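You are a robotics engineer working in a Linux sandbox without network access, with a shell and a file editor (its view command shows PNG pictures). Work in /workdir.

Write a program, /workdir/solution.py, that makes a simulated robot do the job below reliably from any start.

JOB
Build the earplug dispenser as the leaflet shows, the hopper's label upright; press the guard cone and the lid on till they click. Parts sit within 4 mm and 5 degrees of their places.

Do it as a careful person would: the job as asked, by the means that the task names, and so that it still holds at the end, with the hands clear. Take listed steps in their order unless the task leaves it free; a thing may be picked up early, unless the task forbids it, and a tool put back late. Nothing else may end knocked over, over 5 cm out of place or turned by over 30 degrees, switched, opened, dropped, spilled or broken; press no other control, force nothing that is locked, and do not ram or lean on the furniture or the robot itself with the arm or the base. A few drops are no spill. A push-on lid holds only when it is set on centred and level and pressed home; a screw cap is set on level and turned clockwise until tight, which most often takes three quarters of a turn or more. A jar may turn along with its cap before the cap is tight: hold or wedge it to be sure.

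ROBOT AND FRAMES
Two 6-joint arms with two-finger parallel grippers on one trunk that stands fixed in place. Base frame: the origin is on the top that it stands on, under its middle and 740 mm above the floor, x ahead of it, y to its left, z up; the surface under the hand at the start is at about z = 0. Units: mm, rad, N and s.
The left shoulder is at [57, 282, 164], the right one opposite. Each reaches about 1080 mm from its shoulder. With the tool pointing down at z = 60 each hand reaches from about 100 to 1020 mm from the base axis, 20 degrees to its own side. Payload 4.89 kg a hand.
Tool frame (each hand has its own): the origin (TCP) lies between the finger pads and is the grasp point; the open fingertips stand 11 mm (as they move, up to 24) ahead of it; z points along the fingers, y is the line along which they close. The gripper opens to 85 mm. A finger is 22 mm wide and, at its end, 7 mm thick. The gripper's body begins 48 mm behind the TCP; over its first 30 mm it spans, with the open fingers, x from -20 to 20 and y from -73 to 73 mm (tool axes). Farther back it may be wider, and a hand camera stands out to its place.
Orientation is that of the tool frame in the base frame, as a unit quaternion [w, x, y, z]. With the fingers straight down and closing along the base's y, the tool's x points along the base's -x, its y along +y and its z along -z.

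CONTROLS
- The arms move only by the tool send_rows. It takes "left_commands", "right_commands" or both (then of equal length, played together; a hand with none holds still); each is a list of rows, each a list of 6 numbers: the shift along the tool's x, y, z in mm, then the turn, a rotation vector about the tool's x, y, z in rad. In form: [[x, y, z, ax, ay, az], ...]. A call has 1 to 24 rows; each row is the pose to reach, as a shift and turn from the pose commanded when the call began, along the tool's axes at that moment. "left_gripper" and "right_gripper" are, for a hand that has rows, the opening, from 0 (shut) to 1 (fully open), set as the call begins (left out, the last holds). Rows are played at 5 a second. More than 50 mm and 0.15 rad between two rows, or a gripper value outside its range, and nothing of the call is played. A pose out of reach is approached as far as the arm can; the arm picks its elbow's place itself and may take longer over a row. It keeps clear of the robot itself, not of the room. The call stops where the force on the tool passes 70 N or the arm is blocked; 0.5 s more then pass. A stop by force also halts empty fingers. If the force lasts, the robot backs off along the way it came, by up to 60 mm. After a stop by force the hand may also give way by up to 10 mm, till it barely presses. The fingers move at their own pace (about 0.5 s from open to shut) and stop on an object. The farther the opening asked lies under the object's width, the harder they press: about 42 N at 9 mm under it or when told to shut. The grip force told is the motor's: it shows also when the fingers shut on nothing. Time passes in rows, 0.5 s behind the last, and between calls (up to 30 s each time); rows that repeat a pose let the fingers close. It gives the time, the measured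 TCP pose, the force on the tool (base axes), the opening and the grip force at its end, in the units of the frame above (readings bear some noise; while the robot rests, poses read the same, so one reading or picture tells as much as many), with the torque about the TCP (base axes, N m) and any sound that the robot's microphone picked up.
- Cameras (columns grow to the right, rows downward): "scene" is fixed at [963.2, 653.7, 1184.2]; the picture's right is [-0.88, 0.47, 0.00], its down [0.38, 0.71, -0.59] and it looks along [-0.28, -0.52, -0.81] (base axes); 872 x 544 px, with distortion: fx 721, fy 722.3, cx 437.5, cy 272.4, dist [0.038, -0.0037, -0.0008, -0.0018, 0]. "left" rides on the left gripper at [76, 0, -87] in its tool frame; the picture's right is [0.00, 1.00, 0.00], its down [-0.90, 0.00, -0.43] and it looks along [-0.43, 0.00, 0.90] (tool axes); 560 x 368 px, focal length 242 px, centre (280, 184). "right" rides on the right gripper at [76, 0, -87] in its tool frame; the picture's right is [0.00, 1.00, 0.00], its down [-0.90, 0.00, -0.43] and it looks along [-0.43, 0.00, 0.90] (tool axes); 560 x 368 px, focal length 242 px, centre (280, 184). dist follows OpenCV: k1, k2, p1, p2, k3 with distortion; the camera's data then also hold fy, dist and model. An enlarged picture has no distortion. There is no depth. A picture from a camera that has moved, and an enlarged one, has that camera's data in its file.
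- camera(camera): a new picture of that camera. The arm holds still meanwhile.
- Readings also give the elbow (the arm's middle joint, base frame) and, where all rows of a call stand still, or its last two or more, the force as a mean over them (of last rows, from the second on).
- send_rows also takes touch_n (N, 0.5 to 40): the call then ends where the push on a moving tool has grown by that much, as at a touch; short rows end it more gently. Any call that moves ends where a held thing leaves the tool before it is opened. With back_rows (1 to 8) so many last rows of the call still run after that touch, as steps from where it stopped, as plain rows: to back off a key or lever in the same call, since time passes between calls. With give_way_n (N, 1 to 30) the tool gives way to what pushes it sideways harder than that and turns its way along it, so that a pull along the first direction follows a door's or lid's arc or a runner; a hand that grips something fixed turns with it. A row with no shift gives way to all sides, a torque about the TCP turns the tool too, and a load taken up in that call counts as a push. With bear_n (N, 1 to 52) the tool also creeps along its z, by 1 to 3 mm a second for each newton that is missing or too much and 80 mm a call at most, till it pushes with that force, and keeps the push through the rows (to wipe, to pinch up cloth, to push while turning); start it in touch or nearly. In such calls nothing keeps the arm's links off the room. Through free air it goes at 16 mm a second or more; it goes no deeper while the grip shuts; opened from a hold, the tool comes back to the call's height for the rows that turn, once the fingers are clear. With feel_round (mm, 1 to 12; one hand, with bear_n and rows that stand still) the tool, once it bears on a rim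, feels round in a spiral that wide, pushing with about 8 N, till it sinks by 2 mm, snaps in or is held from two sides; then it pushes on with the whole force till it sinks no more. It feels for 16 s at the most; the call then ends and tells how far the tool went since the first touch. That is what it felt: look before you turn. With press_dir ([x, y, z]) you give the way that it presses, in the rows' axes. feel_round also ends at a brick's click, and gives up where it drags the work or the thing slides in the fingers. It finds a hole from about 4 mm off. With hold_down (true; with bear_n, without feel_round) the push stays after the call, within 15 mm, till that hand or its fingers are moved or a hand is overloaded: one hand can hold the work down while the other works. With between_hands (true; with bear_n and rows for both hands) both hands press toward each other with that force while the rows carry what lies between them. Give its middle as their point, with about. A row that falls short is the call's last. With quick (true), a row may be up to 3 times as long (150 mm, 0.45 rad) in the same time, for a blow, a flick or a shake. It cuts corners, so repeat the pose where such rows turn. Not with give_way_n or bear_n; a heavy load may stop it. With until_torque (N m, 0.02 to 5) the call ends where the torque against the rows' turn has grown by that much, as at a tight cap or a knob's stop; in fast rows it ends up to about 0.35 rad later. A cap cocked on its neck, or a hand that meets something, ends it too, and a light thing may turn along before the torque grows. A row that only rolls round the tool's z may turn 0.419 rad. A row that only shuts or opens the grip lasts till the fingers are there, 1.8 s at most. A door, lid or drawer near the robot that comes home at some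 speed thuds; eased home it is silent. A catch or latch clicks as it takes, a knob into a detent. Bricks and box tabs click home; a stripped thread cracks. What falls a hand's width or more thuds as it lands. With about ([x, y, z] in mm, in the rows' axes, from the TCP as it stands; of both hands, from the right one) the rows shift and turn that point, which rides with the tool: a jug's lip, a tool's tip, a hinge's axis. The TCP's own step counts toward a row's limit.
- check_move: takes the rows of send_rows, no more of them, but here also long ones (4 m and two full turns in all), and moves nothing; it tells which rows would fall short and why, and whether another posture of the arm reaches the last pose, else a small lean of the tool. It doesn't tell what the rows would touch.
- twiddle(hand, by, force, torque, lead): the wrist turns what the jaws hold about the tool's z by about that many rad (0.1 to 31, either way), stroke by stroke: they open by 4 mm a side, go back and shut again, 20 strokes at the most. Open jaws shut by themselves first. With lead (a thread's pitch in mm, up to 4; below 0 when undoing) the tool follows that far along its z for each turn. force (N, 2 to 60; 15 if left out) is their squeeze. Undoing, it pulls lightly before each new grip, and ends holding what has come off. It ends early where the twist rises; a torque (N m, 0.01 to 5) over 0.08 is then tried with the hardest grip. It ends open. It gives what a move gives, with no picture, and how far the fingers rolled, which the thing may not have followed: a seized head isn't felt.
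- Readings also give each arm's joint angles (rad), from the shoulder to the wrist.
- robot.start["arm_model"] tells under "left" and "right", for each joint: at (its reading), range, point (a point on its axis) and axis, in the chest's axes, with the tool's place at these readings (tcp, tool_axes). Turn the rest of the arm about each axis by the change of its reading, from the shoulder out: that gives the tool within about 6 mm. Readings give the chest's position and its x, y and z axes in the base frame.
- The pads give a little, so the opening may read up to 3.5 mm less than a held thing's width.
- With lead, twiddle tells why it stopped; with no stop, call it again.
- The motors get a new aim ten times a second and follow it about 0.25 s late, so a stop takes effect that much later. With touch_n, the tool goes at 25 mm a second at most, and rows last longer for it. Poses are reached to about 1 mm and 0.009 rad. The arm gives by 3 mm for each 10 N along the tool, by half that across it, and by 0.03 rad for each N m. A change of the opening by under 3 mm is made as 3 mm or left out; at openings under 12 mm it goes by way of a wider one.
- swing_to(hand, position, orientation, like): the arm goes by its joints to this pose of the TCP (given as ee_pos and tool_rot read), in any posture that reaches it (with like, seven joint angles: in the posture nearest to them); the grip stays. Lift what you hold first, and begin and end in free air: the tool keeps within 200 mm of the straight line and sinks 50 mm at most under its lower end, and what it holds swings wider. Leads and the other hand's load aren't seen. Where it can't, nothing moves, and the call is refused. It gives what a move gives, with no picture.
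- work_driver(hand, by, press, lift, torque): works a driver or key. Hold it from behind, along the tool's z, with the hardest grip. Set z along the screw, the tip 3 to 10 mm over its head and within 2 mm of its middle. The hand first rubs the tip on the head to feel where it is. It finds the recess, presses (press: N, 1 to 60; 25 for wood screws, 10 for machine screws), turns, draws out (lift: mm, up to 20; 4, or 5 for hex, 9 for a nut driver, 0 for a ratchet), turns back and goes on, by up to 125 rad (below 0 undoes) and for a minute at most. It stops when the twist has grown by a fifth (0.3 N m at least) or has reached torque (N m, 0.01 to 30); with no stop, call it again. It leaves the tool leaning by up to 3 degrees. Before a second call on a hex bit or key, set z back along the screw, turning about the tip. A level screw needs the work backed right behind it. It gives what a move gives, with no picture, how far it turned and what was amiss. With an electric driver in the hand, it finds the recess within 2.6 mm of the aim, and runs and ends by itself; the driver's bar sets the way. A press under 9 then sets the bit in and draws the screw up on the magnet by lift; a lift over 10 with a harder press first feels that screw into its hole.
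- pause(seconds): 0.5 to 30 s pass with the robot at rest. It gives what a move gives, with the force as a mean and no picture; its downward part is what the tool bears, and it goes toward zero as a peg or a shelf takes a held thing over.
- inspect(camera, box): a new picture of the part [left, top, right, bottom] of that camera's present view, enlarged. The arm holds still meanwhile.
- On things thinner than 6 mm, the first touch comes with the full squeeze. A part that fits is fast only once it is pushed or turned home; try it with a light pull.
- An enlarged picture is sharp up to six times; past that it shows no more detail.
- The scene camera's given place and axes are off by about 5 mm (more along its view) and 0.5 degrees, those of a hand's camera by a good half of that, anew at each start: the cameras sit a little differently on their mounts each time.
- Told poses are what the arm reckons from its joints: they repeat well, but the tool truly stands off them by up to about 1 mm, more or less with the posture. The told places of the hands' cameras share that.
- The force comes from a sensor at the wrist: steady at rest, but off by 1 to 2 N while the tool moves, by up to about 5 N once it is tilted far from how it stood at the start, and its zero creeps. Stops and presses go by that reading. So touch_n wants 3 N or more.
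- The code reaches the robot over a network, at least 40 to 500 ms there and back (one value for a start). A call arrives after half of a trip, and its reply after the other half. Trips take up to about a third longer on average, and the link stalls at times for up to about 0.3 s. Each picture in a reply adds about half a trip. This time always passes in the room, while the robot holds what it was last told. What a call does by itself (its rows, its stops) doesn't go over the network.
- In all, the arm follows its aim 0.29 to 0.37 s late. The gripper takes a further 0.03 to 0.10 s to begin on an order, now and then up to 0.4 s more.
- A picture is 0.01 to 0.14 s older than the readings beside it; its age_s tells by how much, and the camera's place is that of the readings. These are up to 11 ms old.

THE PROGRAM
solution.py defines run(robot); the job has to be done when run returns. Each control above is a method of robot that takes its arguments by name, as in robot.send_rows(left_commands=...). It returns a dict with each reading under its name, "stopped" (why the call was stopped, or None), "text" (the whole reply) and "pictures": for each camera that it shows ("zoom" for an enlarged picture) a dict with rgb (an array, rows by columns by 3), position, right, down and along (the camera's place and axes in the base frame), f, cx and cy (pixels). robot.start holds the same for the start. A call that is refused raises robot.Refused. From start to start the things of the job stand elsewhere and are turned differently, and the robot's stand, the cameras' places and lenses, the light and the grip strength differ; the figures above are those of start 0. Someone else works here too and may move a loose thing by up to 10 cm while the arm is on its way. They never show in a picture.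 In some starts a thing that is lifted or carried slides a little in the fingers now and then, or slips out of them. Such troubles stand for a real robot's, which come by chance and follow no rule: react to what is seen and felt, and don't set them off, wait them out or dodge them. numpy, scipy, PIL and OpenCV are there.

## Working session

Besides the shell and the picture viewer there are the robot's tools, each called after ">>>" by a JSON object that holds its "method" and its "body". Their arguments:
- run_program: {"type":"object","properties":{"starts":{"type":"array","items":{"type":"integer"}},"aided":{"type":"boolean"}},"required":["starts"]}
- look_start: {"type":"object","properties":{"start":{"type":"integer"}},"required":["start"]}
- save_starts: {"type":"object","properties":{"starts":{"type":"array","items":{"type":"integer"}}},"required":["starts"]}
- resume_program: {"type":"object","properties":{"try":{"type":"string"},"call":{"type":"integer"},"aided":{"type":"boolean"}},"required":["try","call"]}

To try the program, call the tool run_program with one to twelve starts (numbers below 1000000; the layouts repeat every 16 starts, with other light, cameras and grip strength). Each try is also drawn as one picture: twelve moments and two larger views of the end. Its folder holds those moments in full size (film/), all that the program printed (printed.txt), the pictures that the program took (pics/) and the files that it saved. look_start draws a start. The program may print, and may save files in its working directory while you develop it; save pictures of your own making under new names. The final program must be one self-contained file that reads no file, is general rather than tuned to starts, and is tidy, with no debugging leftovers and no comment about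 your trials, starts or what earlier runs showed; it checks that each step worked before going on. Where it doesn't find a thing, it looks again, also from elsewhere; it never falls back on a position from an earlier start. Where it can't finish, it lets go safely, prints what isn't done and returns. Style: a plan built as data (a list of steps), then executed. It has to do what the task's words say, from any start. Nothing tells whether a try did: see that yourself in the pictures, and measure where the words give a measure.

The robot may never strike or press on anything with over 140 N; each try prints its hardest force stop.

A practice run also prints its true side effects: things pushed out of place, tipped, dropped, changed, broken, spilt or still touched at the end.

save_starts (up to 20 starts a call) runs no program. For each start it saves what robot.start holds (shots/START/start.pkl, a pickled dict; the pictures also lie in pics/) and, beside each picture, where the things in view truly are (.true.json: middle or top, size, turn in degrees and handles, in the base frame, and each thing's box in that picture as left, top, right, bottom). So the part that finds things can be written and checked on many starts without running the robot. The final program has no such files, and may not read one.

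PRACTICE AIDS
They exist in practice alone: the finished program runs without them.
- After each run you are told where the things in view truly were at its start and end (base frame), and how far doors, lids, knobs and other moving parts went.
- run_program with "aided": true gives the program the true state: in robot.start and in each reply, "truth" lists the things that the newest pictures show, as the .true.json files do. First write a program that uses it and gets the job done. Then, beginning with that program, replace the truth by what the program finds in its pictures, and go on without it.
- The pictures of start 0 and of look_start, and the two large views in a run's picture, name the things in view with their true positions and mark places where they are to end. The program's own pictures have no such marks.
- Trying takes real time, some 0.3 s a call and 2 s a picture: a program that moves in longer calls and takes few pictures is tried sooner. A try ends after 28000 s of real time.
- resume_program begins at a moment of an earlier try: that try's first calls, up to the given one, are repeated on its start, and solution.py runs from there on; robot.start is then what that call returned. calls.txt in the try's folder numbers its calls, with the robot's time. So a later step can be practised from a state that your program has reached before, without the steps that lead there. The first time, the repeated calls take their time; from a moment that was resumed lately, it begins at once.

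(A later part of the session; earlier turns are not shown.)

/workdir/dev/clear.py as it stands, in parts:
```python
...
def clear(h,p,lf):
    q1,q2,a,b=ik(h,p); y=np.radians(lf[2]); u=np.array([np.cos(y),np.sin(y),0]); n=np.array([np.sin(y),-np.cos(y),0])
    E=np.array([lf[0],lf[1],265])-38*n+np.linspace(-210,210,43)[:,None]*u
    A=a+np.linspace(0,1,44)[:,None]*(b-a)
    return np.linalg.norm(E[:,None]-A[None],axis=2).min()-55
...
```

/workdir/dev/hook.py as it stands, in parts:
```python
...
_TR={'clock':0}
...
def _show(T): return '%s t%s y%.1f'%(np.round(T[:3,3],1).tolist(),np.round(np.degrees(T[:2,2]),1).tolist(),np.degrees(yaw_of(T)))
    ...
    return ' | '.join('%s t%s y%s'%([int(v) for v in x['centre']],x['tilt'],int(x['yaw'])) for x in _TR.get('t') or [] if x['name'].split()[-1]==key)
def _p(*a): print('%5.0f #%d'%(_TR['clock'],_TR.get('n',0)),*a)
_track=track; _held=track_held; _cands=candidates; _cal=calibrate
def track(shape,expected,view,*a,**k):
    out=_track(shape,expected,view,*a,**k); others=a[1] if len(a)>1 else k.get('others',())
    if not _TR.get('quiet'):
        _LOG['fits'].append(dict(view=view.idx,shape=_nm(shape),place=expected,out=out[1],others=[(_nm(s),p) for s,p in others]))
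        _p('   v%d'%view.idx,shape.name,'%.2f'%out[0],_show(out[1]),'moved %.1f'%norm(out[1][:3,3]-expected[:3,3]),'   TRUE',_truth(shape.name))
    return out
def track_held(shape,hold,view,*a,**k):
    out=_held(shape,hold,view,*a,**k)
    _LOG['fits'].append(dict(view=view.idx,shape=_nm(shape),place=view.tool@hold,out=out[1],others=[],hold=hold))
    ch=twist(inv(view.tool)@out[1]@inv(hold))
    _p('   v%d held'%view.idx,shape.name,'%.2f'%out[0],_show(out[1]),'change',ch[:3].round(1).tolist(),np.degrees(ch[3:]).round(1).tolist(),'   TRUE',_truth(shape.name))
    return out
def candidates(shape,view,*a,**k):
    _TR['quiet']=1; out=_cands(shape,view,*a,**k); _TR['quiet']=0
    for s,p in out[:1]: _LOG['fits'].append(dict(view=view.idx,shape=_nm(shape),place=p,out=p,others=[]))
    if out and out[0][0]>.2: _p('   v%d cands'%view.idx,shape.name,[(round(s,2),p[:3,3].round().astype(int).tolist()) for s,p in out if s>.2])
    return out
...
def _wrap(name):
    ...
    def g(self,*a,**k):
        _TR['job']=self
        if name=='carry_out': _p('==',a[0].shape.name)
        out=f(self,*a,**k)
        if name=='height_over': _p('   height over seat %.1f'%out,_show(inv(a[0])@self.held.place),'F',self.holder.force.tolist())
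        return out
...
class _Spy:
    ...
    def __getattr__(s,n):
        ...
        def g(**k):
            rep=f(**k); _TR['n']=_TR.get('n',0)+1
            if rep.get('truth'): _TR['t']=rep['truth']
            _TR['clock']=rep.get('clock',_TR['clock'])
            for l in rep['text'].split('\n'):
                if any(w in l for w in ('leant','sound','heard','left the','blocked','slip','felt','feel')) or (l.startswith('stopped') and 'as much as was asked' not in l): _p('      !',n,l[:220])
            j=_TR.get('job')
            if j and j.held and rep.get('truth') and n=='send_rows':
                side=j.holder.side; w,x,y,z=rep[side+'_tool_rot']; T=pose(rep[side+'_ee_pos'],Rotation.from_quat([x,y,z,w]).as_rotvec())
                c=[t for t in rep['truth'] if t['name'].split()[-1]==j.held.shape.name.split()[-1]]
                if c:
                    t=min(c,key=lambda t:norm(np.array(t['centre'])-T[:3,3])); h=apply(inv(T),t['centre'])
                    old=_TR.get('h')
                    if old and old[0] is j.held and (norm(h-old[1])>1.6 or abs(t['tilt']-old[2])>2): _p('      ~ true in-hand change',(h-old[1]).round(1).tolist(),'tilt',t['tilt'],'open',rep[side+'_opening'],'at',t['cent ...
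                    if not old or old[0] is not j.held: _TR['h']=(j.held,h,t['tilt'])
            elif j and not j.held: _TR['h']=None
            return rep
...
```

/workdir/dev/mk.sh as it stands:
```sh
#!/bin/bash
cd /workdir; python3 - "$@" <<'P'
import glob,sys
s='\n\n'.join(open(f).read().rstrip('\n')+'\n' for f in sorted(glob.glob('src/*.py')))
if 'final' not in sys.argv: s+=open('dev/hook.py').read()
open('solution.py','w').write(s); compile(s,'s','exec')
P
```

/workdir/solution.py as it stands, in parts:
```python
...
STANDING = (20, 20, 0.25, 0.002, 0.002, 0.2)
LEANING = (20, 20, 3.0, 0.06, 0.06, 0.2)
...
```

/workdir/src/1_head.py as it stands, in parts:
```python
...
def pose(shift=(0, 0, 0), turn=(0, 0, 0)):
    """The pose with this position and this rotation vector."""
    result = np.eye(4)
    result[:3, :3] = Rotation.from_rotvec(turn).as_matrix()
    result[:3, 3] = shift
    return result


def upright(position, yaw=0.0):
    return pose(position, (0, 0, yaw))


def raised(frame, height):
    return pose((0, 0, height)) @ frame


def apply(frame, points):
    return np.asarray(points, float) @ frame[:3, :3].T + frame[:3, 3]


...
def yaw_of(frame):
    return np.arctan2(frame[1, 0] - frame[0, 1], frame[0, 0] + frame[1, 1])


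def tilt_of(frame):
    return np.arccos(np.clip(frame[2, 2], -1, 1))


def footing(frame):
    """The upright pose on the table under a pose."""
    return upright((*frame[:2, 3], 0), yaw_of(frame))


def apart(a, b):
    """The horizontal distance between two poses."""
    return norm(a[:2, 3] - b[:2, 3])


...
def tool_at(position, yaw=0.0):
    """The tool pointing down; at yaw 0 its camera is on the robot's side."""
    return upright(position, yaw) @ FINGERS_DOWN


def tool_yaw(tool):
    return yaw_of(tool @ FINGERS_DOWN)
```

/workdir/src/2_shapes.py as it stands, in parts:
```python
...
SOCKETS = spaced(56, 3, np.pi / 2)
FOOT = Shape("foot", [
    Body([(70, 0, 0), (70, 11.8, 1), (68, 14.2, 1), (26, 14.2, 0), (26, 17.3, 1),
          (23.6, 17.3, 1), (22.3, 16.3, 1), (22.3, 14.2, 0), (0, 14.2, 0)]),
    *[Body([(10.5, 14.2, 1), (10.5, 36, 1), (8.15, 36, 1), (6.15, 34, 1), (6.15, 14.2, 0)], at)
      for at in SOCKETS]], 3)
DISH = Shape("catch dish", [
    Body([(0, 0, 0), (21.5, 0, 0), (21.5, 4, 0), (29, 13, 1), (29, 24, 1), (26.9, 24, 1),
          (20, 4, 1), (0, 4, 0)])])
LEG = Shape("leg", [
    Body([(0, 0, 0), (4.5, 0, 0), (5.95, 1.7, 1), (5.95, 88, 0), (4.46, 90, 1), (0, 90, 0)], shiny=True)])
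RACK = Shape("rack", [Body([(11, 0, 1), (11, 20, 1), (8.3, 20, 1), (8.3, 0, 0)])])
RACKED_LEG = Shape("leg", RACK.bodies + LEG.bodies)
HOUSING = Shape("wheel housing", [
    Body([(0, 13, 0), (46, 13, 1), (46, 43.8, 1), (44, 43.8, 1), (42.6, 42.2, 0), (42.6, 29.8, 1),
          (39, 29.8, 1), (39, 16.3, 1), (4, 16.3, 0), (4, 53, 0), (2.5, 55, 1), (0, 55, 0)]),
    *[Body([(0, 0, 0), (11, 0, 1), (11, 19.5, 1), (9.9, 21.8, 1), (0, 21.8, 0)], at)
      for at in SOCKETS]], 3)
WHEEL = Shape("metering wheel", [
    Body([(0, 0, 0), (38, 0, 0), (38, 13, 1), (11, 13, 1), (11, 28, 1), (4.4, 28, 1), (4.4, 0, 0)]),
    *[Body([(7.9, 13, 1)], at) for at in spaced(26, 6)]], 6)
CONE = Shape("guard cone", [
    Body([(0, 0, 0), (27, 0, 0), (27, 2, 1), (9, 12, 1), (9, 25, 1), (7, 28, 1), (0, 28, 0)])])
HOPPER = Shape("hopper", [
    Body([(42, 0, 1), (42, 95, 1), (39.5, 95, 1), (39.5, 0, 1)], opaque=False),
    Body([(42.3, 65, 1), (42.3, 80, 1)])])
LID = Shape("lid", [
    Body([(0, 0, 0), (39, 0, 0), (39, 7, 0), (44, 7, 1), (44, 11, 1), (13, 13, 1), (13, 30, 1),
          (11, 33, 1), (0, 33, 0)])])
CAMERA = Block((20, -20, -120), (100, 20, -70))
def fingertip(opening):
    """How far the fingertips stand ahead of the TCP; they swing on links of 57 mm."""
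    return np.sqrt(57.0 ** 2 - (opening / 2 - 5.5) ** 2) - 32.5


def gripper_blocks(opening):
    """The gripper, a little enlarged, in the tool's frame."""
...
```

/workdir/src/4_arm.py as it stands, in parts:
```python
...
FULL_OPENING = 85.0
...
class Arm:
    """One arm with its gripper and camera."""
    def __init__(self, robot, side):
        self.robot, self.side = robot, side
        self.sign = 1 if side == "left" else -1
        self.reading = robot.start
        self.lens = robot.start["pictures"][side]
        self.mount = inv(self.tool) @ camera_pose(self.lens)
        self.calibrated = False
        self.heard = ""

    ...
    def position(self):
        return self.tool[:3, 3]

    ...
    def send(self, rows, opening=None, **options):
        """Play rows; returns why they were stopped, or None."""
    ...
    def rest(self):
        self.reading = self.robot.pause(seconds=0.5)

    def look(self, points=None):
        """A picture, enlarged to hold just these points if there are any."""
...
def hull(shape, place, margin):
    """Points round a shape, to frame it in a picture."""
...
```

View /workdir/start0/pics/000_scene.png

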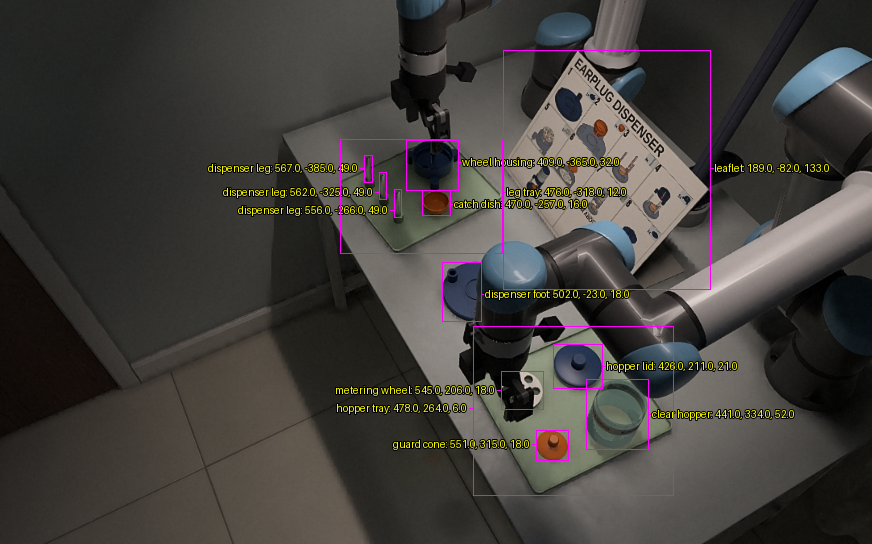

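```bash
cd /workdir; ls runs; ls runs/010_start22; cat runs/010_start22/printed.txt | cut -c1-200 | head -120
```

```text
002_start0
003_start9
004_start9
005_start14
006_start0
007_start0
008_start0
009_start16
010_start17
010_start18
010_start19
010_start20
010_start21
010_start22
010_start23
010_start24
011_start17
calls.txt
film
film.png
log.pkl
pics
printed.txt
solution.py
    5 #4    v0 cands catch dish [(0.32, [513, 383, 4])]
    5 #4    v1 cands catch dish [(0.62, [507, -154, 4])]
    5 #4    v0 cands leg [(0.24, [474, 375, 4]), (0.22, [555, 235, 4])]
    5 #4    v1 cands leg [(0.54, [591, -178, 4]), (0.48, [585, -238, 4]), (0.45, [579, -297, 4]), (0.22, [443, -307, 4])]
    5 #4    v0 cands wheel housing [(0.26, [459, 265, 4])]
    5 #4    v0 cands metering wheel [(0.73, [577, 286, 4]), (0.2, [457, 269, 4])]
    5 #4    v1 cands metering wheel [(0.23, [441, -243, 4])]
    5 #4    v0 cands guard cone [(0.67, [521, 385, 4])]
    5 #4    v1 cands guard cone [(0.27, [514, -156, 4])]
    5 #4    v0 cands hopper [(0.48, [430, 373, 4]), (0.34, [458, 266, 4]), (0.24, [581, 287, 4])]
    5 #4    v1 cands hopper [(0.43, [436, -257, 4]), (0.23, [715, -114, 4])]
    5 #4    v0 cands lid [(0.81, [459, 269, 4])]
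   23 #7    v2 cands foot [(0.59, [473, 66, 0])]
   33 #10    v3 foot 0.75 [472.7, 69.1, -2.1] t[-0.1, -0.2] y-40.4 moved 4.0    TRUE [471, 70, 18] t0 y80
   39 #12    v4 foot 0.74 [472.8, 71.0, -2.3] t[0.2, 0.0] y-40.3 moved 5.8    TRUE [471, 70, 18] t0 y80
   46 #14    v5 foot 0.73 [470.9, 68.3, -2.2] t[-0.2, 0.1] y-40.5 moved 3.8    TRUE [471, 70, 18] t0 y80
   46 #14    mount [1.7151, -0.2764, -2.4995, 0.0, -0.0027, -0.0019] [471.4, 69.9, -0.1] t[-0.0, 0.0] y-40.3 [0.75, 0.74, 0.73]
   56 #17    v6 foot 0.68 [472.5, 65.6, -1.4] t[-0.3, -0.1] y-40.4 moved 4.6    TRUE [471, 70, 18] t0 y80
   62 #19    v7 foot 0.67 [475.9, 69.5, -1.3] t[0.1, -0.3] y-40.4 moved 4.7    TRUE [471, 70, 18] t0 y80
   69 #21    v8 foot 0.68 [467.3, 67.6, -1.7] t[-0.3, 0.0] y-40.4 moved 5.0    TRUE [471, 70, 18] t0 y80
   69 #21    mount [4.8975, 0.4523, -1.5727, 0.0032, -0.0017, -0.0025] [471.3, 69.8, -0.0] t[-0.0, -0.0] y-40.3 [0.68, 0.67, 0.68]
   69 #21 == catch dish
   75 #23    v9 catch dish 0.86 [506.5, -147.9, 4.3] t[-0.0, -0.0] y-0.0 moved 5.8    TRUE [507, -148, 16] t0 y84
   82 #26    v10 catch dish 0.72 [506.8, -147.9, 4.5] t[0.0, -0.1] y0.0 moved 0.4    TRUE [507, -148, 16] t0 y84
   86 #29    v11 held catch dish 0.72 [506.3, -146.8, 34.9] t[0.4, -1.5] y0.1 change [0.3, -0.0, -0.7] [-1.3, 0.3, -0.1]    TRUE [507, -147, 46] t1 y84
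   96 #33    v12 held catch dish 0.69 [471.3, 70.0, 52.1] t[0.2, 0.1] y-10.2 change [0.0, 0.0, -0.1] [0.0, 0.1, 0.0]    TRUE [472, 70, 64] t0 y74
   96 #34    v13 foot 0.63 [471.2, 69.6, -0.0] t[-0.0, -0.0] y-40.4 moved 0.2    TRUE [471, 70, 18] t0 y80
  100 #36    v14 held catch dish 0.69 [471.4, 69.5, 23.2] t[-0.3, -0.1] y-10.6 change [-0.0, 0.0, 0.0] [-0.0, -0.1, -0.0]    TRUE [472, 70, 35] t1 y74
  104 #37    height over seat 0.5 [0.4, 0.1, 0.5] t[-0.2, -0.1] y-0.2 F [0.6, 1.0, 0.7]
  106 #38       ~ true in-hand change [0.8, -1.8, -1.3] tilt 3 open 68.4 at [471.0, 68.0, 27.0]
  109 #41    v15 catch dish 0.78 [470.9, 66.6, 15.8] t[-0.0, 3.4] y-10.6 moved 3.3    TRUE [471, 68, 27] t3 y75
  109 #41 == leg
  114 #44    v16 leg 0.63 [589.8, -172.9, 4.0] t[0.0, -0.0] y0.0 moved 5.1    TRUE [578, -292, 49] t0 y84 | [584, -233, 49] t0 y84 | [590, -173, 49] t0 y84
  114 #44    v16 leg 0.75 [589.6, -173.0, 4.1] t[0.1, 0.0] y0.0 moved 5.0    TRUE [578, -292, 49] t0 y84 | [584, -233, 49] t0 y84 | [590, -173, 49] t0 y84
  114 #44    v16 leg 0.74 [589.7, -173.0, 4.2] t[0.1, 0.0] y-0.0 moved 0.0    TRUE [578, -292, 49] t0 y84 | [584, -233, 49] t0 y84 | [590, -173, 49] t0 y84
  120 #47    v17 leg 0.48 [589.7, -172.8, 4.2] t[0.1, 0.0] y0.0 moved 0.2    TRUE [578, -292, 49] t0 y84 | [584, -233, 49] t0 y84 | [590, -173, 49] t0 y84
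  120 #47    v17 leg 0.67 [589.6, -172.9, 4.2] t[0.1, 0.1] y-0.0 moved 0.3    TRUE [578, -292, 49] t0 y84 | [584, -233, 49] t0 y84 | [590, -173, 49] t0 y84
  120 #47    v17 leg 0.68 [589.6, -172.9, 4.2] t[0.1, 0.1] y-0.0 moved 0.1    TRUE [578, -292, 49] t0 y84 | [584, -233, 49] t0 y84 | [590, -173, 49] t0 y84
  124 #50    v18 held leg 0.67 [589.0, -173.2, 33.7] t[0.2, 0.1] y-0.0 change [0.1, 0.1, -0.2] [0.0, 0.2, 0.0]    TRUE [578, -292, 49] t0 y84 | [584, -233, 49] t0 y84 | [589, -173, 78] t0 y85
  133 #54    v19 held leg 0.63 [508.0, 111.9, 71.0] t[-0.1, 0.2] y-30.6 change [-0.3, 0.0, 0.3] [0.0, 0.1, -0.0]    TRUE [578, -292, 49] t0 y84 | [584, -233, 49] t0 y84 | [508, 112, 116] t0 y54
  133 #55    v20 foot 0.72 [470.7, 68.5, -0.1] t[0.0, 0.0] y-40.5 moved 1.2    TRUE [471, 69, 18] t0 y80
  136 #57    v21 held leg 0.64 [507.3, 110.5, 42.0] t[0.3, -0.1] y-30.6 change [-0.1, 0.0, 0.1] [-0.0, -0.0, -0.0]    TRUE [578, -292, 49] t0 y84 | [584, -233, 49] t0 y84 | [507, 111, 87] t0 y54
  142 #58    height over seat -0.2 [-0.4, 0.4, -0.2] t[0.2, 0.1] y0.5 F [0.7, 0.2, 0.3]
  147 #62    v22 leg 0.78 [506.5, 111.5, 13.6] t[0.5, -0.2] y-30.0 moved 0.6    TRUE [578, -292, 49] t0 y84 | [584, -233, 49] t0 y84 | [507, 111, 59] t0 y54
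  147 #62 == leg
  151 #64    v23 leg 0.62 [584.0, -232.6, 4.0] t[-0.0, -0.0] y0.0 moved 5.6    TRUE [578, -292, 49] t0 y84 | [584, -233, 49] t0 y84 | [507, 111, 59] t0 y54
  151 #64    v23 leg 0.71 [583.6, -232.7, 4.2] t[0.1, 0.0] y0.0 moved 5.5    TRUE [578, -292, 49] t0 y84 | [584, -233, 49] t0 y84 | [507, 111, 59] t0 y54
  151 #64    v23 leg 0.73 [583.7, -232.7, 4.2] t[0.1, 0.0] y-0.0 moved 0.1    TRUE [578, -292, 49] t0 y84 | [584, -233, 49] t0 y84 | [507, 111, 59] t0 y54
  157 #67    v24 leg 0.51 [583.7, -232.7, 4.2] t[0.1, 0.0] y0.0 moved 0.1    TRUE [578, -292, 49] t0 y84 | [584, -233, 49] t0 y84 | [507, 111, 59] t0 y54
  157 #67    v24 leg 0.71 [583.9, -232.7, 4.1] t[0.0, 0.0] y-0.0 moved 0.2    TRUE [578, -292, 49] t0 y84 | [584, -233, 49] t0 y84 | [507, 111, 59] t0 y54
  157 #67    v24 leg 0.71 [583.9, -232.7, 4.1] t[0.1, 0.0] y-0.0 moved 0.0    TRUE [578, -292, 49] t0 y84 | [584, -233, 49] t0 y84 | [507, 111, 59] t0 y54
  162 #70    v25 held leg 0.67 [583.2, -232.1, 34.8] t[0.3, -0.3] y0.0 change [-0.0, 0.2, -0.1] [-0.4, 0.1, -0.0]    TRUE [578, -292, 49] t0 y84 | [584, -232, 79] t0 y84 | [507, 111, 59] t0 y54
  171 #74    v26 held leg 0.61 [415.6, 78.3, 71.1] t[0.2, 0.1] y-30.8 change [-0.2, -0.0, 0.2] [0.1, 0.1, -0.0]    TRUE [578, -292, 49] t0 y84 | [416, 79, 116] t0 y53 | [507, 111, 59] t0 y54
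  171 #75    v27 foot 0.66 [471.1, 68.2, -0.2] t[-0.0, 0.0] y-40.4 moved 0.5    TRUE [471, 69, 18] t0 y80
  174 #77    v28 held leg 0.49 [416.3, 78.6, 42.0] t[-0.2, -0.1] y-30.2 change [-0.1, 0.0, 0.0] [-0.0, -0.1, -0.0]    TRUE [578, -292, 49] t0 y84 | [416, 79, 87] t0 y54 | [507, 111, 59] t0 y54
  180 #78    height over seat 0.1 [-0.0, 0.6, 0.1] t[-0.2, -0.2] y0.3 F [-0.1, 0.4, 0.7]
  185 #82    v29 leg 0.68 [415.3, 78.8, 14.7] t[0.5, -0.2] y-30.2 moved 1.2    TRUE [578, -292, 49] t0 y84 | [416, 79, 59] t0 y54 | [507, 111, 59] t0 y54
  185 #82 == leg
  189 #84    v30 leg 0.63 [578.0, -292.6, 4.0] t[0.0, -0.0] y-0.0 moved 4.3    TRUE [578, -292, 49] t0 y84 | [416, 79, 59] t0 y54 | [507, 111, 59] t0 y54
  189 #84    v30 leg 0.74 [577.8, -292.7, 4.1] t[0.1, 0.0] y0.0 moved 4.3    TRUE [578, -292, 49] t0 y84 | [416, 79, 59] t0 y54 | [507, 111, 59] t0 y54
  189 #84    v30 leg 0.73 [577.8, -292.6, 4.1] t[0.1, 0.0] y-0.0 moved 0.1    TRUE [578, -292, 49] t0 y84 | [416, 79, 59] t0 y54 | [507, 111, 59] t0 y54
  195 #87    v31 leg 0.40 [578.2, -292.5, 4.1] t[0.1, 0.0] y-0.0 moved 0.4    TRUE [578, -292, 49] t0 y84 | [416, 79, 59] t0 y54 | [507, 111, 59] t0 y54
  195 #87    v31 leg 0.67 [578.2, -292.5, 4.1] t[0.0, 0.0] y-0.0 moved 0.5    TRUE [578, -292, 49] t0 y84 | [416, 79, 59] t0 y54 | [507, 111, 59] t0 y54
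  195 #87    v31 leg 0.56 [578.3, -292.5, 4.1] t[0.0, 0.0] y-0.0 moved 0.1    TRUE [578, -292, 49] t0 y84 | [416, 79, 59] t0 y54 | [507, 111, 59] t0 y54
  199 #90    v32 held leg 0.65 [577.8, -292.8, 34.5] t[0.1, 0.1] y0.0 change [0.1, -0.3, -0.2] [0.1, 0.2, -0.0]    TRUE [578, -293, 79] t0 y84 | [416, 79, 59] t0 y54 | [507, 111, 59] t0 y54
  208 #94    v33 held leg 0.65 [490.9, 15.2, 71.3] t[-0.1, 0.3] y-0.6 change [-0.2, -0.0, 0.3] [-0.1, 0.1, 0.0]    TRUE [490, 16, 116] t0 y83 | [416, 79, 59] t0 y54 | [507, 111, 59] t0 y54
  208 #95    v34 foot 0.72 [471.3, 68.4, -0.0] t[-0.0, 0.1] y-40.4 moved 0.4    TRUE [471, 69, 18] t0 y80
  211 #97    v35 held leg 0.59 [489.7, 15.8, 42.0] t[-0.1, -0.3] y-0.1 change [-0.1, -0.0, 0.1] [-0.1, 0.0, 0.0]    TRUE [489, 16, 87] t0 y84 | [416, 79, 59] t0 y54 | [507, 111, 59] t0 y54
  217 #98    height over seat -0.2 [-0.2, -0.0, -0.2] t[0.0, 0.1] y-0.1 F [-0.4, 0.4, 0.3]
  222 #102    v36 leg 0.75 [490.4, 16.1, 13.3] t[-0.1, -0.2] y-0.5 moved 0.9    TRUE [490, 16, 59] t0 y83 | [416, 79, 59] t0 y54 | [507, 111, 59] t0 y54
  222 #102 == wheel housing
  229 #105    v37 wheel housing 0.15 [455.7, 272.2, 0.1] t[-0.0, 0.0] y-11.2 moved 8.6    TRUE [427, -243, 32] t0 y84
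  233 #107    v38 cands wheel housing [(0.24, [458, 273, 4])]
  238 #109    v39 cands wheel housing [(0.25, [461, 270, 4])]
  242 #111    v40 wheel housing 0.16 [453.1, 270.5, 0.0] t[-0.0, -0.0] y30.6 moved 9.2    TRUE [427, -243, 32] t0 y84
  247 #114    v41 cands wheel housing [(0.26, [461, 265, 4])]
  254 #117    v42 wheel housing 0.15 [453.6, 274.2, 0.1] t[-0.0, -0.0] y36.4 moved 12.1    TRUE [427, -243, 32] t0 y84
  258 #119    v43 cands wheel housing [(0.26, [457, 276, 4])]
  264 #121    v44 wheel housing 0.14 [454.8, 274.1, 0.1] t[0.0, 0.0] y-14.7 moved 4.7    TRUE [427, -243, 32] t0 y84
  272 #124    v45 cands wheel housing [(0.21, [437, -225, 4])]
  277 #126    v46 cands wheel housing [(0.51, [436, -243, 4])]
  283 #128    v47 wheel housing 0.58 [437.0, -243.9, 4.0] t[0.1, 0.0] y-35.6 moved 0.7    TRUE [427, -243, 32] t0 y84
  290 #131    v48 wheel housing 0.59 [437.2, -243.7, 4.0] t[0.1, 0.0] y-35.6 moved 0.3    TRUE [427, -243, 32] t0 y84
  294 #134    v49 held wheel housing 0.59 [436.3, -243.9, 33.9] t[0.2, 0.2] y-35.6 change [-0.1, -0.3, -0.0] [0.3, 0.2, 0.0]    TRUE [426, -243, 61] t0 y84
  301 #137    v50 held wheel housing 0.53 [474.1, 68.4, 138.6] t[-0.3, -0.1] y-40.6 change [-0.0, -0.0, 0.0] [-0.2, -0.0, 0.2]    TRUE [464, 70, 166] t1 y80
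  301 #138    v51 foot 0.76 [471.1, 68.4, -0.1] t[-0.0, 0.1] y-40.3 moved 0.3    TRUE [471, 69, 18] t0 y80
  305 #140    v52 held wheel housing 0.56 [470.7, 68.7, 110.6] t[-0.3, -0.0] y-40.6 change [0.0, 0.0, -0.1] [0.1, 0.1, 0.0]    TRUE [460, 71, 138] t1 y79
  312 #141    height over seat 0.2 [-0.0, 0.3, 0.2] t[-0.0, 0.4] y-0.0 F [-0.5, 0.1, 0.5]
  316 #145    v53 wheel housing 0.60 [470.8, 68.5, 88.5] t[0.3, 0.0] y-40.4 moved 0.5    TRUE [461, 71, 116] t0 y80
  316 #145 == metering wheel
  324 #148    v54 metering wheel 0.90 [577.1, 286.3, 4.1] t[0.0, 0.0] y-22.6 moved 0.7    TRUE [577, 286, 18] t0 y98
  332 #151    v55 metering wheel 0.77 [577.1, 286.2, 4.0] t[0.1, 0.0] y-22.6 moved 0.1    TRUE [577, 286, 18] t0 y98
  336 #154    v56 held metering wheel 0.75 [576.7, 285.7, 34.1] t[0.1, 0.1] y-22.5 change [-0.1, -0.3, 0.1] [0.1, 0.1, -0.1]    TRUE [576, 286, 48] t0 y98
  342 #157    v57 held metering wheel 0.74 [471.6, 68.4, 178.0] t[-0.1, 0.1] y-40.3 change [-0.0, -0.0, 0.1] [-0.1, -0.1, -0.0]    TRUE [471, 68, 192] t0 y80
  342 #158    v58 wheel housing 0.72 [471.2, 68.9, 87.8] t[0.1, -0.1] y-40.4 moved 0.8    TRUE [461, 71, 116] t0 y80
  347 #160    v59 held metering wheel 0.72 [471.0, 68.5, 148.9] t[0.1, 0.1] y-40.2 change [-0.1, 0.0, -0.0] [0.0, 0.3, -0.1]    TRUE [471, 68, 163] t0 y80
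  357 #162    height over seat -0.0 [0.4, -0.0, -0.0] t[0.2, -0.1] y-0.1 F [-1.0, 0.3, 1.0]
  362 #166    v60 metering wheel 0.85 [471.3, 69.1, 104.0] t[-0.1, 0.0] y-40.5 moved 0.6    TRUE [471, 69, 118] t0 y80
  362 #166 == guard cone
  369 #169    v61 guard cone 0.82 [520.3, 385.5, 4.0] t[0.1, -0.0] y-0.0 moved 1.0    TRUE [520, 386, 18] t0 y-71
  376 #172    v62 guard cone 0.41 [520.6, 385.7, 4.2] t[0.1, 0.0] y0.0 moved 0.4    TRUE [520, 386, 18] t0 y-71
  380 #175    v63 held guard cone 0.57 [520.3, 385.9, 33.7] t[0.7, -0.2] y0.0 change [-0.1, 0.1, 0.1] [0.0, 0.3, -0.0]    TRUE [520, 385, 48] t0 y-71
  386 #178    v64 held guard cone 0.56 [471.4, 68.5, 177.7] t[0.1, -0.0] y-0.3 change [-0.1, 0.0, 0.1] [0.0, 0.2, -0.0]    TRUE [471, 68, 192] t0 y-72
  386 #179    v65 wheel housing 0.65 [471.1, 68.9, 88.0] t[0.2, -0.1] y-40.4 moved 0.3    TRUE [461, 71, 116] t0 y80
  390 #181    v66 held guard cone 0.57 [471.0, 68.5, 150.2] t[-0.2, 0.0] y-0.3 change [0.2, 0.0, -0.2] [0.0, -0.2, -0.0]    TRUE [471, 69, 164] t0 y-72
  395 #182    height over seat 1.0 [0.7, 0.3, 1.0] t[-0.0, 0.1] y0.1 F [-0.9, 0.0, 1.1]
  398 #183       ! send_rows heard: snap
  398 #183       ~ true in-hand change [-0.6, 0.6, -1.9] tilt 0 open 17.6 at [473.0, 68.0, 146.0]
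  400 #184       ~ true in-hand change [1.7, 0.7, 0.4] tilt 0 open 28.4 at [471.0, 69.0, 146.0]
  403 #187    v67 guard cone 0.77 [470.9, 68.7, 132.6] t[0.3, -0.0] y-0.2 moved 3.5    TRUE [471, 69, 146] t0 y-72
  403 #187 == hopper
  410 #190    v68 hopper 0.58 [429.2, 374.1, 4.0] t[0.0, 0.0] y0.0 moved 1.3    TRUE [429, 374, 52] t0 y98
  416 #193    v69 hopper 0.57 [429.4, 374.2, 4.2] t[0.0, 0.0] y0.0 moved 0.3    TRUE [429, 374, 52] t0 y98
  420 #196    v70 held hopper 0.61 [429.6, 375.0, 33.2] t[0.0, -0.0] y0.9 change [-0.0, 0.6, 0.1] [-0.0, 0.0, -0.9]    TRUE [429, 375, 81] t0 y98
  430 #200    v71 held hopper 0.58 [470.5, 68.9, 167.7] t[0.3, -0.1] y-0.6 change [0.0, 0.1, -0.1] [0.0, 0.0, 0.0]    TRUE [470, 69, 215] t0 y97
  430 #201    v72 wheel housing 0.57 [470.9, 68.9, 88.1] t[0.2, -0.0] y-40.6 moved 0.3    TRUE [461, 71, 116] t0 y80
  435 #203    v73 held hopper 0.62 [471.3, 68.6, 137.6] t[-0.2, -0.0] y-0.5 change [0.0, 0.0, -0.1] [-0.0, 0.1, 0.0]    TRUE [471, 69, 185] t0 y97
  441 #204    height over seat 0.2 [1.0, -0.1, 0.2] t[0.0, 0.1] y0.1 F [-1.0, 0.3, 0.5]
  446 #208    v74 hopper 0.57 [472.2, 68.2, 117.4] t[-0.2, 0.6] y-0.5 moved 1.0    TRUE [472, 69, 166] t0 y97
  446 #208 == lid
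```

```bash
cd /workdir; cp src/5_job.py dev/5_job_v1.txt
python3 - <<'P'
s=open('src/4_arm.py').read()
s=s.replace("        self.calibrated = False\n","")
open('src/4_arm.py','w').write(s)
P
cat > src/5_job.py <<'P'
# ------------------------------------------------------------------------------------- plan

@dataclass
class Grip:
    height: float           # of the fingertips over the part's origin
    width: float
    offset: float = 0.0     # from the part's axis, along the line of closing

    def frame(self, turn):
        """The tool's pose in the part's frame."""
        tcp = (0, self.offset, self.height + fingertip(self.width))
        return upright((0, 0, 0), turn) @ tool_at(tcp)


@dataclass
class Step:
    """One part to put on another."""
    shape: Shape
    base: Shape
    seat: tuple             # where the part's origin goes, in the base's frame
    depth: float            # how far the two slide into each other
    slack: float            # how high over its seat the part may seem to be when it is home
    grip: Grip
    clicks: bool = False


PLAN = [
    Step(DISH, FOOT, (0, 0, 14.2), 3, 1.8, Grip(10, 58)),
    *[Step(LEG, FOOT, (*socket, 14.2), 22, 4, Grip(56, 12)) for socket in SOCKETS],
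    Step(HOUSING, FOOT, (0, 0, 88.2), 16, 3, Grip(24, 8)),
    Step(WHEEL, HOUSING, (0, 0, 16.3), 39, 3, Grip(15, 22)),
    Step(CONE, HOUSING, (0, 0, 44.3), 11, 5, Grip(13.5, 18), clicks=True),
    Step(HOPPER, HOUSING, (0, 0, 29.8), 14, 3, Grip(65, 2.5, 40.75)),
    Step(LID, HOPPER, (0, 0, 88), 7, 4, Grip(15, 26), clicks=True),
]


# -------------------------------------------------------------------------------------- job

TRAY_FLOOR = 4.0
HEADROOM = 16.0                 # kept over things while travelling
GLIMPSED, SEEN = 0.25, 0.35     # the scores that make a guess and a sighting
OFF_SEAT, ASKEW = 2.5, 0.05     # a part that is farther off its seat is put in anew
ATTEMPTS = 5
LOOKOUTS = [(490, 0, 300), (490, -290, 300), (490, 290, 300),
            (580, -150, 260), (580, 150, 260), (560, -420, 260), (560, 420, 260)]
TURNS = np.arange(-np.pi, np.pi, np.pi / 18)


class Mishap(Exception):
    """Something went wrong that another attempt may put right."""


class Stuck(Exception):
    """The job cannot go on."""


@dataclass(eq=False)
class Part:
    shape: Shape
    place: np.ndarray = None
    built: bool = False


@dataclass
class Load:
    """A part in the fingers."""
    arm: Arm
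    part: Part
    hold: np.ndarray        # the part's pose in the tool's frame
    width: float
    source: np.ndarray      # where it was taken from


def crowding(tool, opening, parts):
    """How far the hand intrudes on the room round these parts."""
    points = apply(tool, np.vstack([b.points() for b in (*gripper_blocks(opening), CAMERA)]))
    total = 0.0
    for part in parts:
        local = apply(inv(part.place), points)
        for body in part.shape.bodies:
            radius, top, _ = np.max(body.outline, axis=0)
            gap = np.maximum(norm(local[:, :2] - body.at, axis=1) - radius,
                             abs(local[:, 2] - top / 2) - top / 2)
            total += np.square(np.clip(8 - gap, 0, None)).sum()
    return total


def levelled(place, limit=0.035):
    """A pose without its lean, if that is no more than a picture's error."""
    return upright(place[:3, 3], yaw_of(place)) if tilt_of(place) < limit else place


class Job:
    def __init__(self, robot):
        self.left, self.right = self.arms = Arm(robot, "left"), Arm(robot, "right")
        self.foot = Part(FOOT, built=True)
        self.parts = [self.foot, *(Part(step.shape) for step in PLAN)]
        self.load = None

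    def around(self, part):
        return [p for p in self.parts if p is not part and p.place is not None]

    def cover(self, part):
        """What may hide a part, as shapes with their poses."""
        return [(p.shape, p.place) for p in self.around(part) if apart(p.place, part.place) < 170]

    def arm_for(self, point):
        middle = 0 if self.foot.place is None else self.foot.place[1, 3] / 2
        return self.left if point[1] > middle else self.right

    def load_of(self, arm):
        return self.load if self.load and self.load.arm is arm else None

    # ---- moving

    def move(self, arm, target, **options):
        """A straight move that keeps track of the held part; returns whether it touched."""
        stopped = arm.move(target, **options)
        self.feel_grip(arm)
        if stopped and "touch_n" not in options:
            raise Mishap(f"the {arm.side} arm was stopped: {stopped}")
        return bool(stopped)

    def feel_grip(self, arm):
        load = self.load_of(arm)
        if load:
            load.part.place = arm.tool @ load.hold
            if arm.opening < load.width - 2.5 or "left the" in (arm.reading["stopped"] or ""):
                load.part.place, self.load = raised(footing(load.part.place), TRAY_FLOOR), None
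                raise Mishap("it slipped out of the fingers")

    def clear_level(self, arm, start, goal):
        """The TCP's height at which the hand and its load pass over everything near a way."""
        load = self.load_of(arm)
        way = np.linspace(start[:2], goal[:2], 12)
        tops = [p.place[2, 3] + p.shape.height for p in self.around(load and load.part)
                if norm(way - p.place[:2, 3], axis=1).min() < p.shape.radius + 130]
        if any(p.place is None for p in self.parts):
            tops.append(TRAY_FLOOR + HOPPER.height)
        return max([30.0, *tops]) + HEADROOM + max(25.0, load.hold[2, 3] if load else 0)

    def cross(self, arm, target, opening=None):
        """Go up, across and down to a pose."""
        level = self.clear_level(arm, arm.position, target[:3, 3])
        if apart(arm.tool, target) < 6:
            level = min(level, max(arm.position[2], target[2, 3]))
        if level > arm.position[2] + 1:
            self.move(arm, raised(arm.tool, level - arm.position[2]), rest=0)
        above = max(0.0, level - target[2, 3])
        self.move(arm, raised(target, above), opening=opening, rest=3 if above < 1 else 0)
        if above >= 1 and self.move(arm, target, step=5, touch_n=8, rest=3):
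            self.move(arm, raised(arm.tool, 20))
            raise Mishap("the hand met something on its way down")

    def park(self, arm):
        place = (490, 310 * arm.sign, 300)
        if norm(arm.position - place) > 10:
            self.cross(arm, tool_at(place), FULL_OPENING)

    def travel(self, arm, target, opening=None):
        """Cross to a pose, with the other arm out of the way."""
        self.park(self.right if arm is self.left else self.left)
        self.cross(arm, target, opening)

    def roomiest(self, tools, opening, part):
        """Of some tool poses, the one that leaves most room and turns the wrist least."""
        return min((tool for tool in tools if abs(tool_yaw(tool)) < 1.5),
                   key=lambda t: crowding(t, opening, self.around(part)) + 30 * tool_yaw(t) ** 2)

    # ---- looking

    def put(self, part, place):
        """Note a part's pose; what is built moves as one."""
        if part.built and part.place is not None:
            shift = footing(place) @ inv(footing(part.place))
            for other in self.parts:
                if other.built:
                    other.place = shift @ other.place
        else:
            part.place = place

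    def sight(self, arm, part, reach, rises=(0,)):
        """Measure a part near where it is believed to be; returns whether it is there."""
        view, cover = arm.look(hull(part.shape, part.place, reach + 5)), self.cover(part)
        freedom = STANDING if part.built or part.shape is LEG else LEANING
        score, place = track(part.shape, part.place, view, freedom, cover, reach, rises)
        if part.shape is LEG and not part.built:
            rack = raised(footing(part.place), TRAY_FLOOR)
            racked, rack = track(RACKED_LEG, rack, view, STANDING, cover, reach)
            if min(racked, view.score(RACK, rack, [(LEG, rack)])) > SEEN:
                score, place = track(LEG, rack, view, STANDING, [(RACK, rack)], 1)
        if score > SEEN:
            self.put(part, place)
        return score > SEEN

    def spot(self, part, view):
        """Where a wide picture suggests that a part stands, likeliest first."""
        if part.built:
            start = np.eye(4) if part.place is None else part.place
            guises = [(part.shape, start[2, 3], yaw_of(start))]
        else:
            guises = [(part.shape, TRAY_FLOOR, 0)] + [(RACKED_LEG, TRAY_FLOOR, 0)] * (part.shape is LEG)
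        cover = [(self.load.part.shape, self.load.part.place)] if self.load else []
        found = [pair for shape, level, yaw in guises for pair in
                 candidates(shape, view, upright((*view.tool[:2, 3], level), yaw), 220, cover, 5)]
        return [place for score, place in sorted(found, key=lambda pair: -pair[0])
                if score > GLIMPSED and not self.taken(part, place, score, view)]

    def taken(self, part, place, score, view):
        """Whether what is seen at a place is rather another part."""
        for other in self.around(part):
            if other.built and not part.built and apart(other.place, place) < other.shape.radius:
                return True
            if not other.built and apart(other.place, place) < 25 and (
                    other.shape is part.shape
                    or track(other.shape, other.place, view, STANDING, reach=8)[0] > score):
                return True
        return False

    def guesses(self, part):
        """Places where a part may be, from ever more points of view."""
        lookouts = list(LOOKOUTS)
        if part.place is not None:
            x, y, z = part.place[:3, 3]
            yield part.place
            lookouts.sort(key=lambda lookout: np.hypot(lookout[0] - x, lookout[1] - y))
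            lookouts.insert(0, (max(x, 420), y, z + 240))
        for lookout in lookouts:
            arm = self.load.arm if self.load else self.arm_for(lookout)
            level = max(lookout[2], self.clear_level(arm, lookout, lookout))
            self.travel(arm, tool_at((*lookout[:2], level)), None if self.load else FULL_OPENING)
            yield from self.spot(part, arm.look())[:2]
        raise Stuck(f"the {part.shape.name} is not to be seen")

    def survey(self):
        """Note where the loose parts stand, sharing out what is seen among them."""
        loose, found = self.parts[1:], []
        for arm in self.arms:
            self.park(arm)
            view, middle = arm.look(), upright((540, arm.position[1], TRAY_FLOOR))
            for shape in dict.fromkeys(part.shape for part in loose):
                found += [(score, place, shape) for score, place in
                          candidates(RACKED_LEG if shape is LEG else shape, view, middle, 180)]
        spots, offers = [], {}
        for score, place, shape in sorted(found, key=lambda offer: -offer[0]):
            near = [k for k, spot in enumerate(spots) if apart(spot, place) < 25]
            if score > GLIMPSED:
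                offers.setdefault((shape, (near or [len(spots)])[0]), (score, place))
                spots += [] if near else [place]
        table = [[offers.get((part.shape, k), (0, None)) for k in range(len(spots))] for part in loose]
        scores = np.array([[score for score, _ in row] for row in table])
        for row, column in zip(*linear_sum_assignment(scores, maximize=True)):
            loose[row].place = table[row][column][1]

    def calibrate(self, arm):
        """Learn how a hand's camera sits on its mount, from three views of the bare foot."""
        for guess in self.guesses(self.foot):
            views = []
            for yaw, height in ((0, 200), (1.3, 140), (-1.3, 140)):
                self.travel(arm, tool_at((*guess[:2, 3], height), yaw), FULL_OPENING)
                view = arm.look(hull(FOOT, guess, 14))
                score, seen = track(FOOT, guess, view, LEANING, reach=12, rises=(-5, -2.5, 0, 2.5, 5))
                if score < SEEN:
                    break
                views.append((view, seen))
            else:
                mount, foot = calibrate(arm.mount, views, footing(guess))
                if min(view.score(FOOT, foot) for view, _ in views) > SEEN:
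                    arm.mount, self.foot.place = mount, footing(foot)
                    return

    # ---- handling

    def reach_for(self, step, part):
        """Find a part and put the open fingers round it; returns the arm."""
        opening = min(FULL_OPENING, step.grip.width + 26)
        for guess in self.guesses(part):
            part.place, arm, height = guess, self.arm_for(guess[:3, 3]), guess[2, 3]
            grips = [guess @ step.grip.frame(turn - yaw_of(guess)) for turn in TURNS]
            tool = self.roomiest(grips, opening, part)
            grip = inv(guess) @ tool
            level = max(self.clear_level(arm, tool[:3, 3], tool[:3, 3]), height + part.shape.height + 65)
            self.travel(arm, raised(tool, level - tool[2, 3]), opening)
            if not self.sight(arm, part, 10, (-height, TRAY_FLOOR - height) if height < 9 else (0,)):
                continue
            tool = levelled(part.place) @ grip
            self.move(arm, raised(tool, arm.position[2] - tool[2, 3]), rest=0)
            if self.move(arm, tool, step=5, touch_n=6, rest=3) or not self.sight(arm, part, 4):
                self.move(arm, raised(arm.tool, 30))
                continue
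            tool = levelled(part.place) @ grip
            if norm(tool[:3, 3] - arm.position) > 1.0:
                self.move(arm, tool)
            return arm

    def pick_up(self, step, part):
        arm = self.reach_for(step, part)
        opening = arm.opening
        arm.grip(0)
        if abs(arm.opening - step.grip.width) > 3.5 or arm.opening < 1:
            arm.grip(opening)
            raise Mishap("the fingers did not close on it")
        place = levelled(part.place)
        self.load = Load(arm, part, inv(arm.tool) @ place, arm.opening, place)
        self.move(arm, raised(arm.tool, 30), step=10, rest=3)
        self.check_hold()

    def check_hold(self):
        """Measure the part in the fingers; returns how far its origin has moved there."""
        arm, part = self.load.arm, self.load.part
        view = arm.look(hull(part.shape, part.place, 14))
        score, place = track_held(part.shape, self.load.hold, view)
        if score < GLIMPSED:
            arm.rest()
            self.feel_grip(arm)
            return np.inf
        moved = norm(place[:3, 3] - part.place[:3, 3])
        part.place, self.load.hold = place, inv(arm.tool) @ place
        return moved

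    def carry(self, place, **options):
        """Move the held part straight to a pose; returns whether it touched."""
        return self.move(self.load.arm, place @ inv(self.load.hold), **options)

    def line_up(self, step, base):
        """Bring the held part to just over its place; returns its pose when seated."""
        load, fold = self.load, step.shape.fold
        turns = 2 * np.pi * np.arange(fold) / fold if fold else TURNS
        for guess in self.guesses(base):
            self.put(base, guess)
            tools = [base.place @ upright(step.seat, turn) @ inv(load.hold) for turn in turns]
            tool = self.roomiest(tools, step.grip.width + 10, load.part)
            seat = inv(base.place) @ tool @ load.hold
            self.travel(load.arm, raised(tool, step.depth + 35))
            self.check_hold()
            if self.sight(load.arm, base, 6):
                break
        goal = base.place @ seat
        for _ in range(4):
            self.carry(raised(goal, step.depth + 6), step=8, rest=3)
            if self.check_hold() < 1.0:
                break
        return goal

    def height_over(self, goal):
        return self.load.part.place[2, 3] - goal[2, 3]

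    def insert(self, step, base):
        """Lower the held part into its seat, and press it home if it clicks; returns its pose."""
        arm = self.load.arm
        for attempt in range(ATTEMPTS):
            goal = self.line_up(step, base)
            arm.heard = ""
            self.carry(raised(goal, -7), step=1.5, touch_n=8)
            if attempt and self.height_over(goal) > step.slack:
                arm.send(np.zeros((4, 6)), bear_n=10, feel_round=4)
                self.feel_grip(arm)
            if self.height_over(goal) < step.slack and (not step.clicks or self.press(arm)):
                return goal
            self.move(arm, raised(arm.tool, step.depth + 20), step=10)
        raise Stuck(f"the {step.shape.name} does not go home")

    def press(self, arm):
        """Push ever harder till there is a click; returns whether there was one."""
        for force in (30, 40, 50):
            if "snap" not in arm.heard:
                arm.send(np.zeros((8, 6)), bear_n=force)
                self.feel_grip(arm)
        return "snap" in arm.heard

    def let_go(self):
        """Open gently and rise clear; returns the arm."""
        load, self.load = self.load, None
        for play in (4, 11):
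            load.arm.grip(load.width + play)
        self.move(load.arm, raised(load.arm.tool, 30), step=10, rest=0)
        self.move(load.arm, raised(load.arm.tool, 30), rest=3)
        return load.arm

    def check_seat(self, arm, step, part, goal):
        """Look whether a part that was let go sits where it should."""
        view = arm.look(hull(part.shape, goal, 12))
        score, part.place = track(part.shape, goal, view, LEANING, self.cover(part))
        shift = apply(inv(goal) @ part.place, part.shape.middle) - part.shape.middle
        true = norm(shift[:2]) < OFF_SEAT and shift[2] < step.slack and tilt_of(part.place) < ASKEW
        if score < GLIMPSED or not (true or step.clicks):
            raise Mishap("it did not stay in its seat")
        part.place, part.built = goal, True

    def carry_out(self, step, part):
        base = next(p for p in self.parts if p.shape is step.base)
        for _ in range(ATTEMPTS):
            try:
                if not self.load:
                    self.pick_up(step, part)
                goal = self.insert(step, base)
                self.check_seat(self.let_go(), step, part, goal)
                return
            except Mishap as mishap:
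                print(f"The {step.shape.name}: {mishap}.")
        raise Stuck(f"the {step.shape.name} could not be put in")

    def withdraw(self):
        """Stand a part that is still held back where it came from, and take the hands clear."""
        load = self.load
        if load:
            self.travel(load.arm, raised(load.source, 30) @ inv(load.hold))
            self.carry(raised(load.source, -7), step=2, touch_n=6)
            self.let_go()
        for arm in sorted(self.arms, key=lambda arm: arm.position[2]):
            self.park(arm)


def run(robot):
    job = Job(robot)
    troubles = (Stuck, Mishap, robot.Refused)
    try:
        job.survey()
        for arm in job.arms:
            job.calibrate(arm)
        for step, part in zip(PLAN, job.parts[1:]):
            job.carry_out(step, part)
        print("The dispenser is built.")
    except troubles as trouble:
        missing = ", ".join(part.shape.name for part in job.parts if not part.built)
        print(f"Stopped, as {trouble}. Not put in: {missing}.")
    try:
        job.withdraw()
    except troubles as trouble:
        print(f"The hands are not clear: {trouble}.")
P
python3 - <<'P'
s=open('/workdir/dev/hook.py').read()
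s=s.replace("def _p(*a): print('%5.0f #%d'%(_TR['clock'],_TR.get('n',0)),*a)",
"""_OUT=open('trace.txt','w')
_print=print
def _p(*a): _print('%5.0f #%d'%(_TR['clock'],_TR.get('n',0)),*a,file=_OUT,flush=True)
def print(*a): _p('PRINT',*a); _print(*a)""")
s=s.replace("_show(inv(a[0])@self.held.place),'F',self.holder.force.tolist())","_show(inv(a[0])@self.load.part.place),'F',self.load.arm.force.tolist())")
s=s.replace("j.holder.side","j.load.arm.side").replace("if j and j.held and","if j and j.load and").replace("elif j and not j.held","elif j and not j.load").replace("j.held","j.load.part")
open('/workdir/dev/hook.py','w').write(s)
P
dev/mk.sh; grep -n "held" dev/hook.py | head
```

```text
21:_track=track; _held=track_held; _cands=candidates; _cal=calibrate
28:def track_held(shape,hold,view,*a,**k):
29:    out=_held(shape,hold,view,*a,**k)
32:    _p('   v%d held'%view.idx,shape.name,'%.2f'%out[0],_show(out[1]),'change',ch[:3].round(1).tolist(),np.degrees(ch[3:]).round(1).tolist(),'   TRUE',_truth(shape.name))
```

```bash
cd /workdir; ls shots | head -30; python3 - <<'P'
import glob,json,numpy as np
P={}
for d in sorted(glob.glob('shots/*')):
    fs=glob.glob(d+'/**/*scene*.true.json',recursive=True)
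    if not fs: continue
    t=json.load(open(fs[0]))
    t=t if isinstance(t,list) else t.get('things',t)
    for x in t:
        P.setdefault(x['name'],[]).append(x['centre'])
for k,v in P.items():
    v=np.array(v); print(k,len(v),'x',v[:,0].min(),v[:,0].max(),'|y|',abs(v[:,1]).min(),abs(v[:,1]).max())
P
```

```text
0
1
10
11
12
13
14
15
2
3
4
5
6
7
8
9
dispenser foot 16 x 471.0 630.0 |y| 3.0 95.0
dispenser leg 48 x 556.0 652.0 |y| 173.0 468.0
catch dish 16 x 470.0 567.0 |y| 148.0 317.0
wheel housing 16 x 409.0 496.0 |y| 243.0 411.0
metering wheel 16 x 545.0 621.0 |y| 110.0 286.0
clear hopper 16 x 429.0 516.0 |y| 254.0 374.0
guard cone 16 x 520.0 618.0 |y| 209.0 390.0
hopper lid 16 x 426.0 501.0 |y| 121.0 269.0
hopper tray 16 x 478.0 552.0 |y| 184.0 331.0
leg tray 16 x 476.0 567.0 |y| 210.0 378.0
leaflet 13 x 189.0 230.0 |y| 15.0 101.0
```

```bash
cd /workdir; sed -i 's/place = (490, 310 \* arm.sign, 300)/place = (490, 300 * arm.sign, 300)/; s/view, middle, 180)\]/view, middle, 220)]/' src/5_job.py; dev/mk.sh
```

```text
(no output)
```

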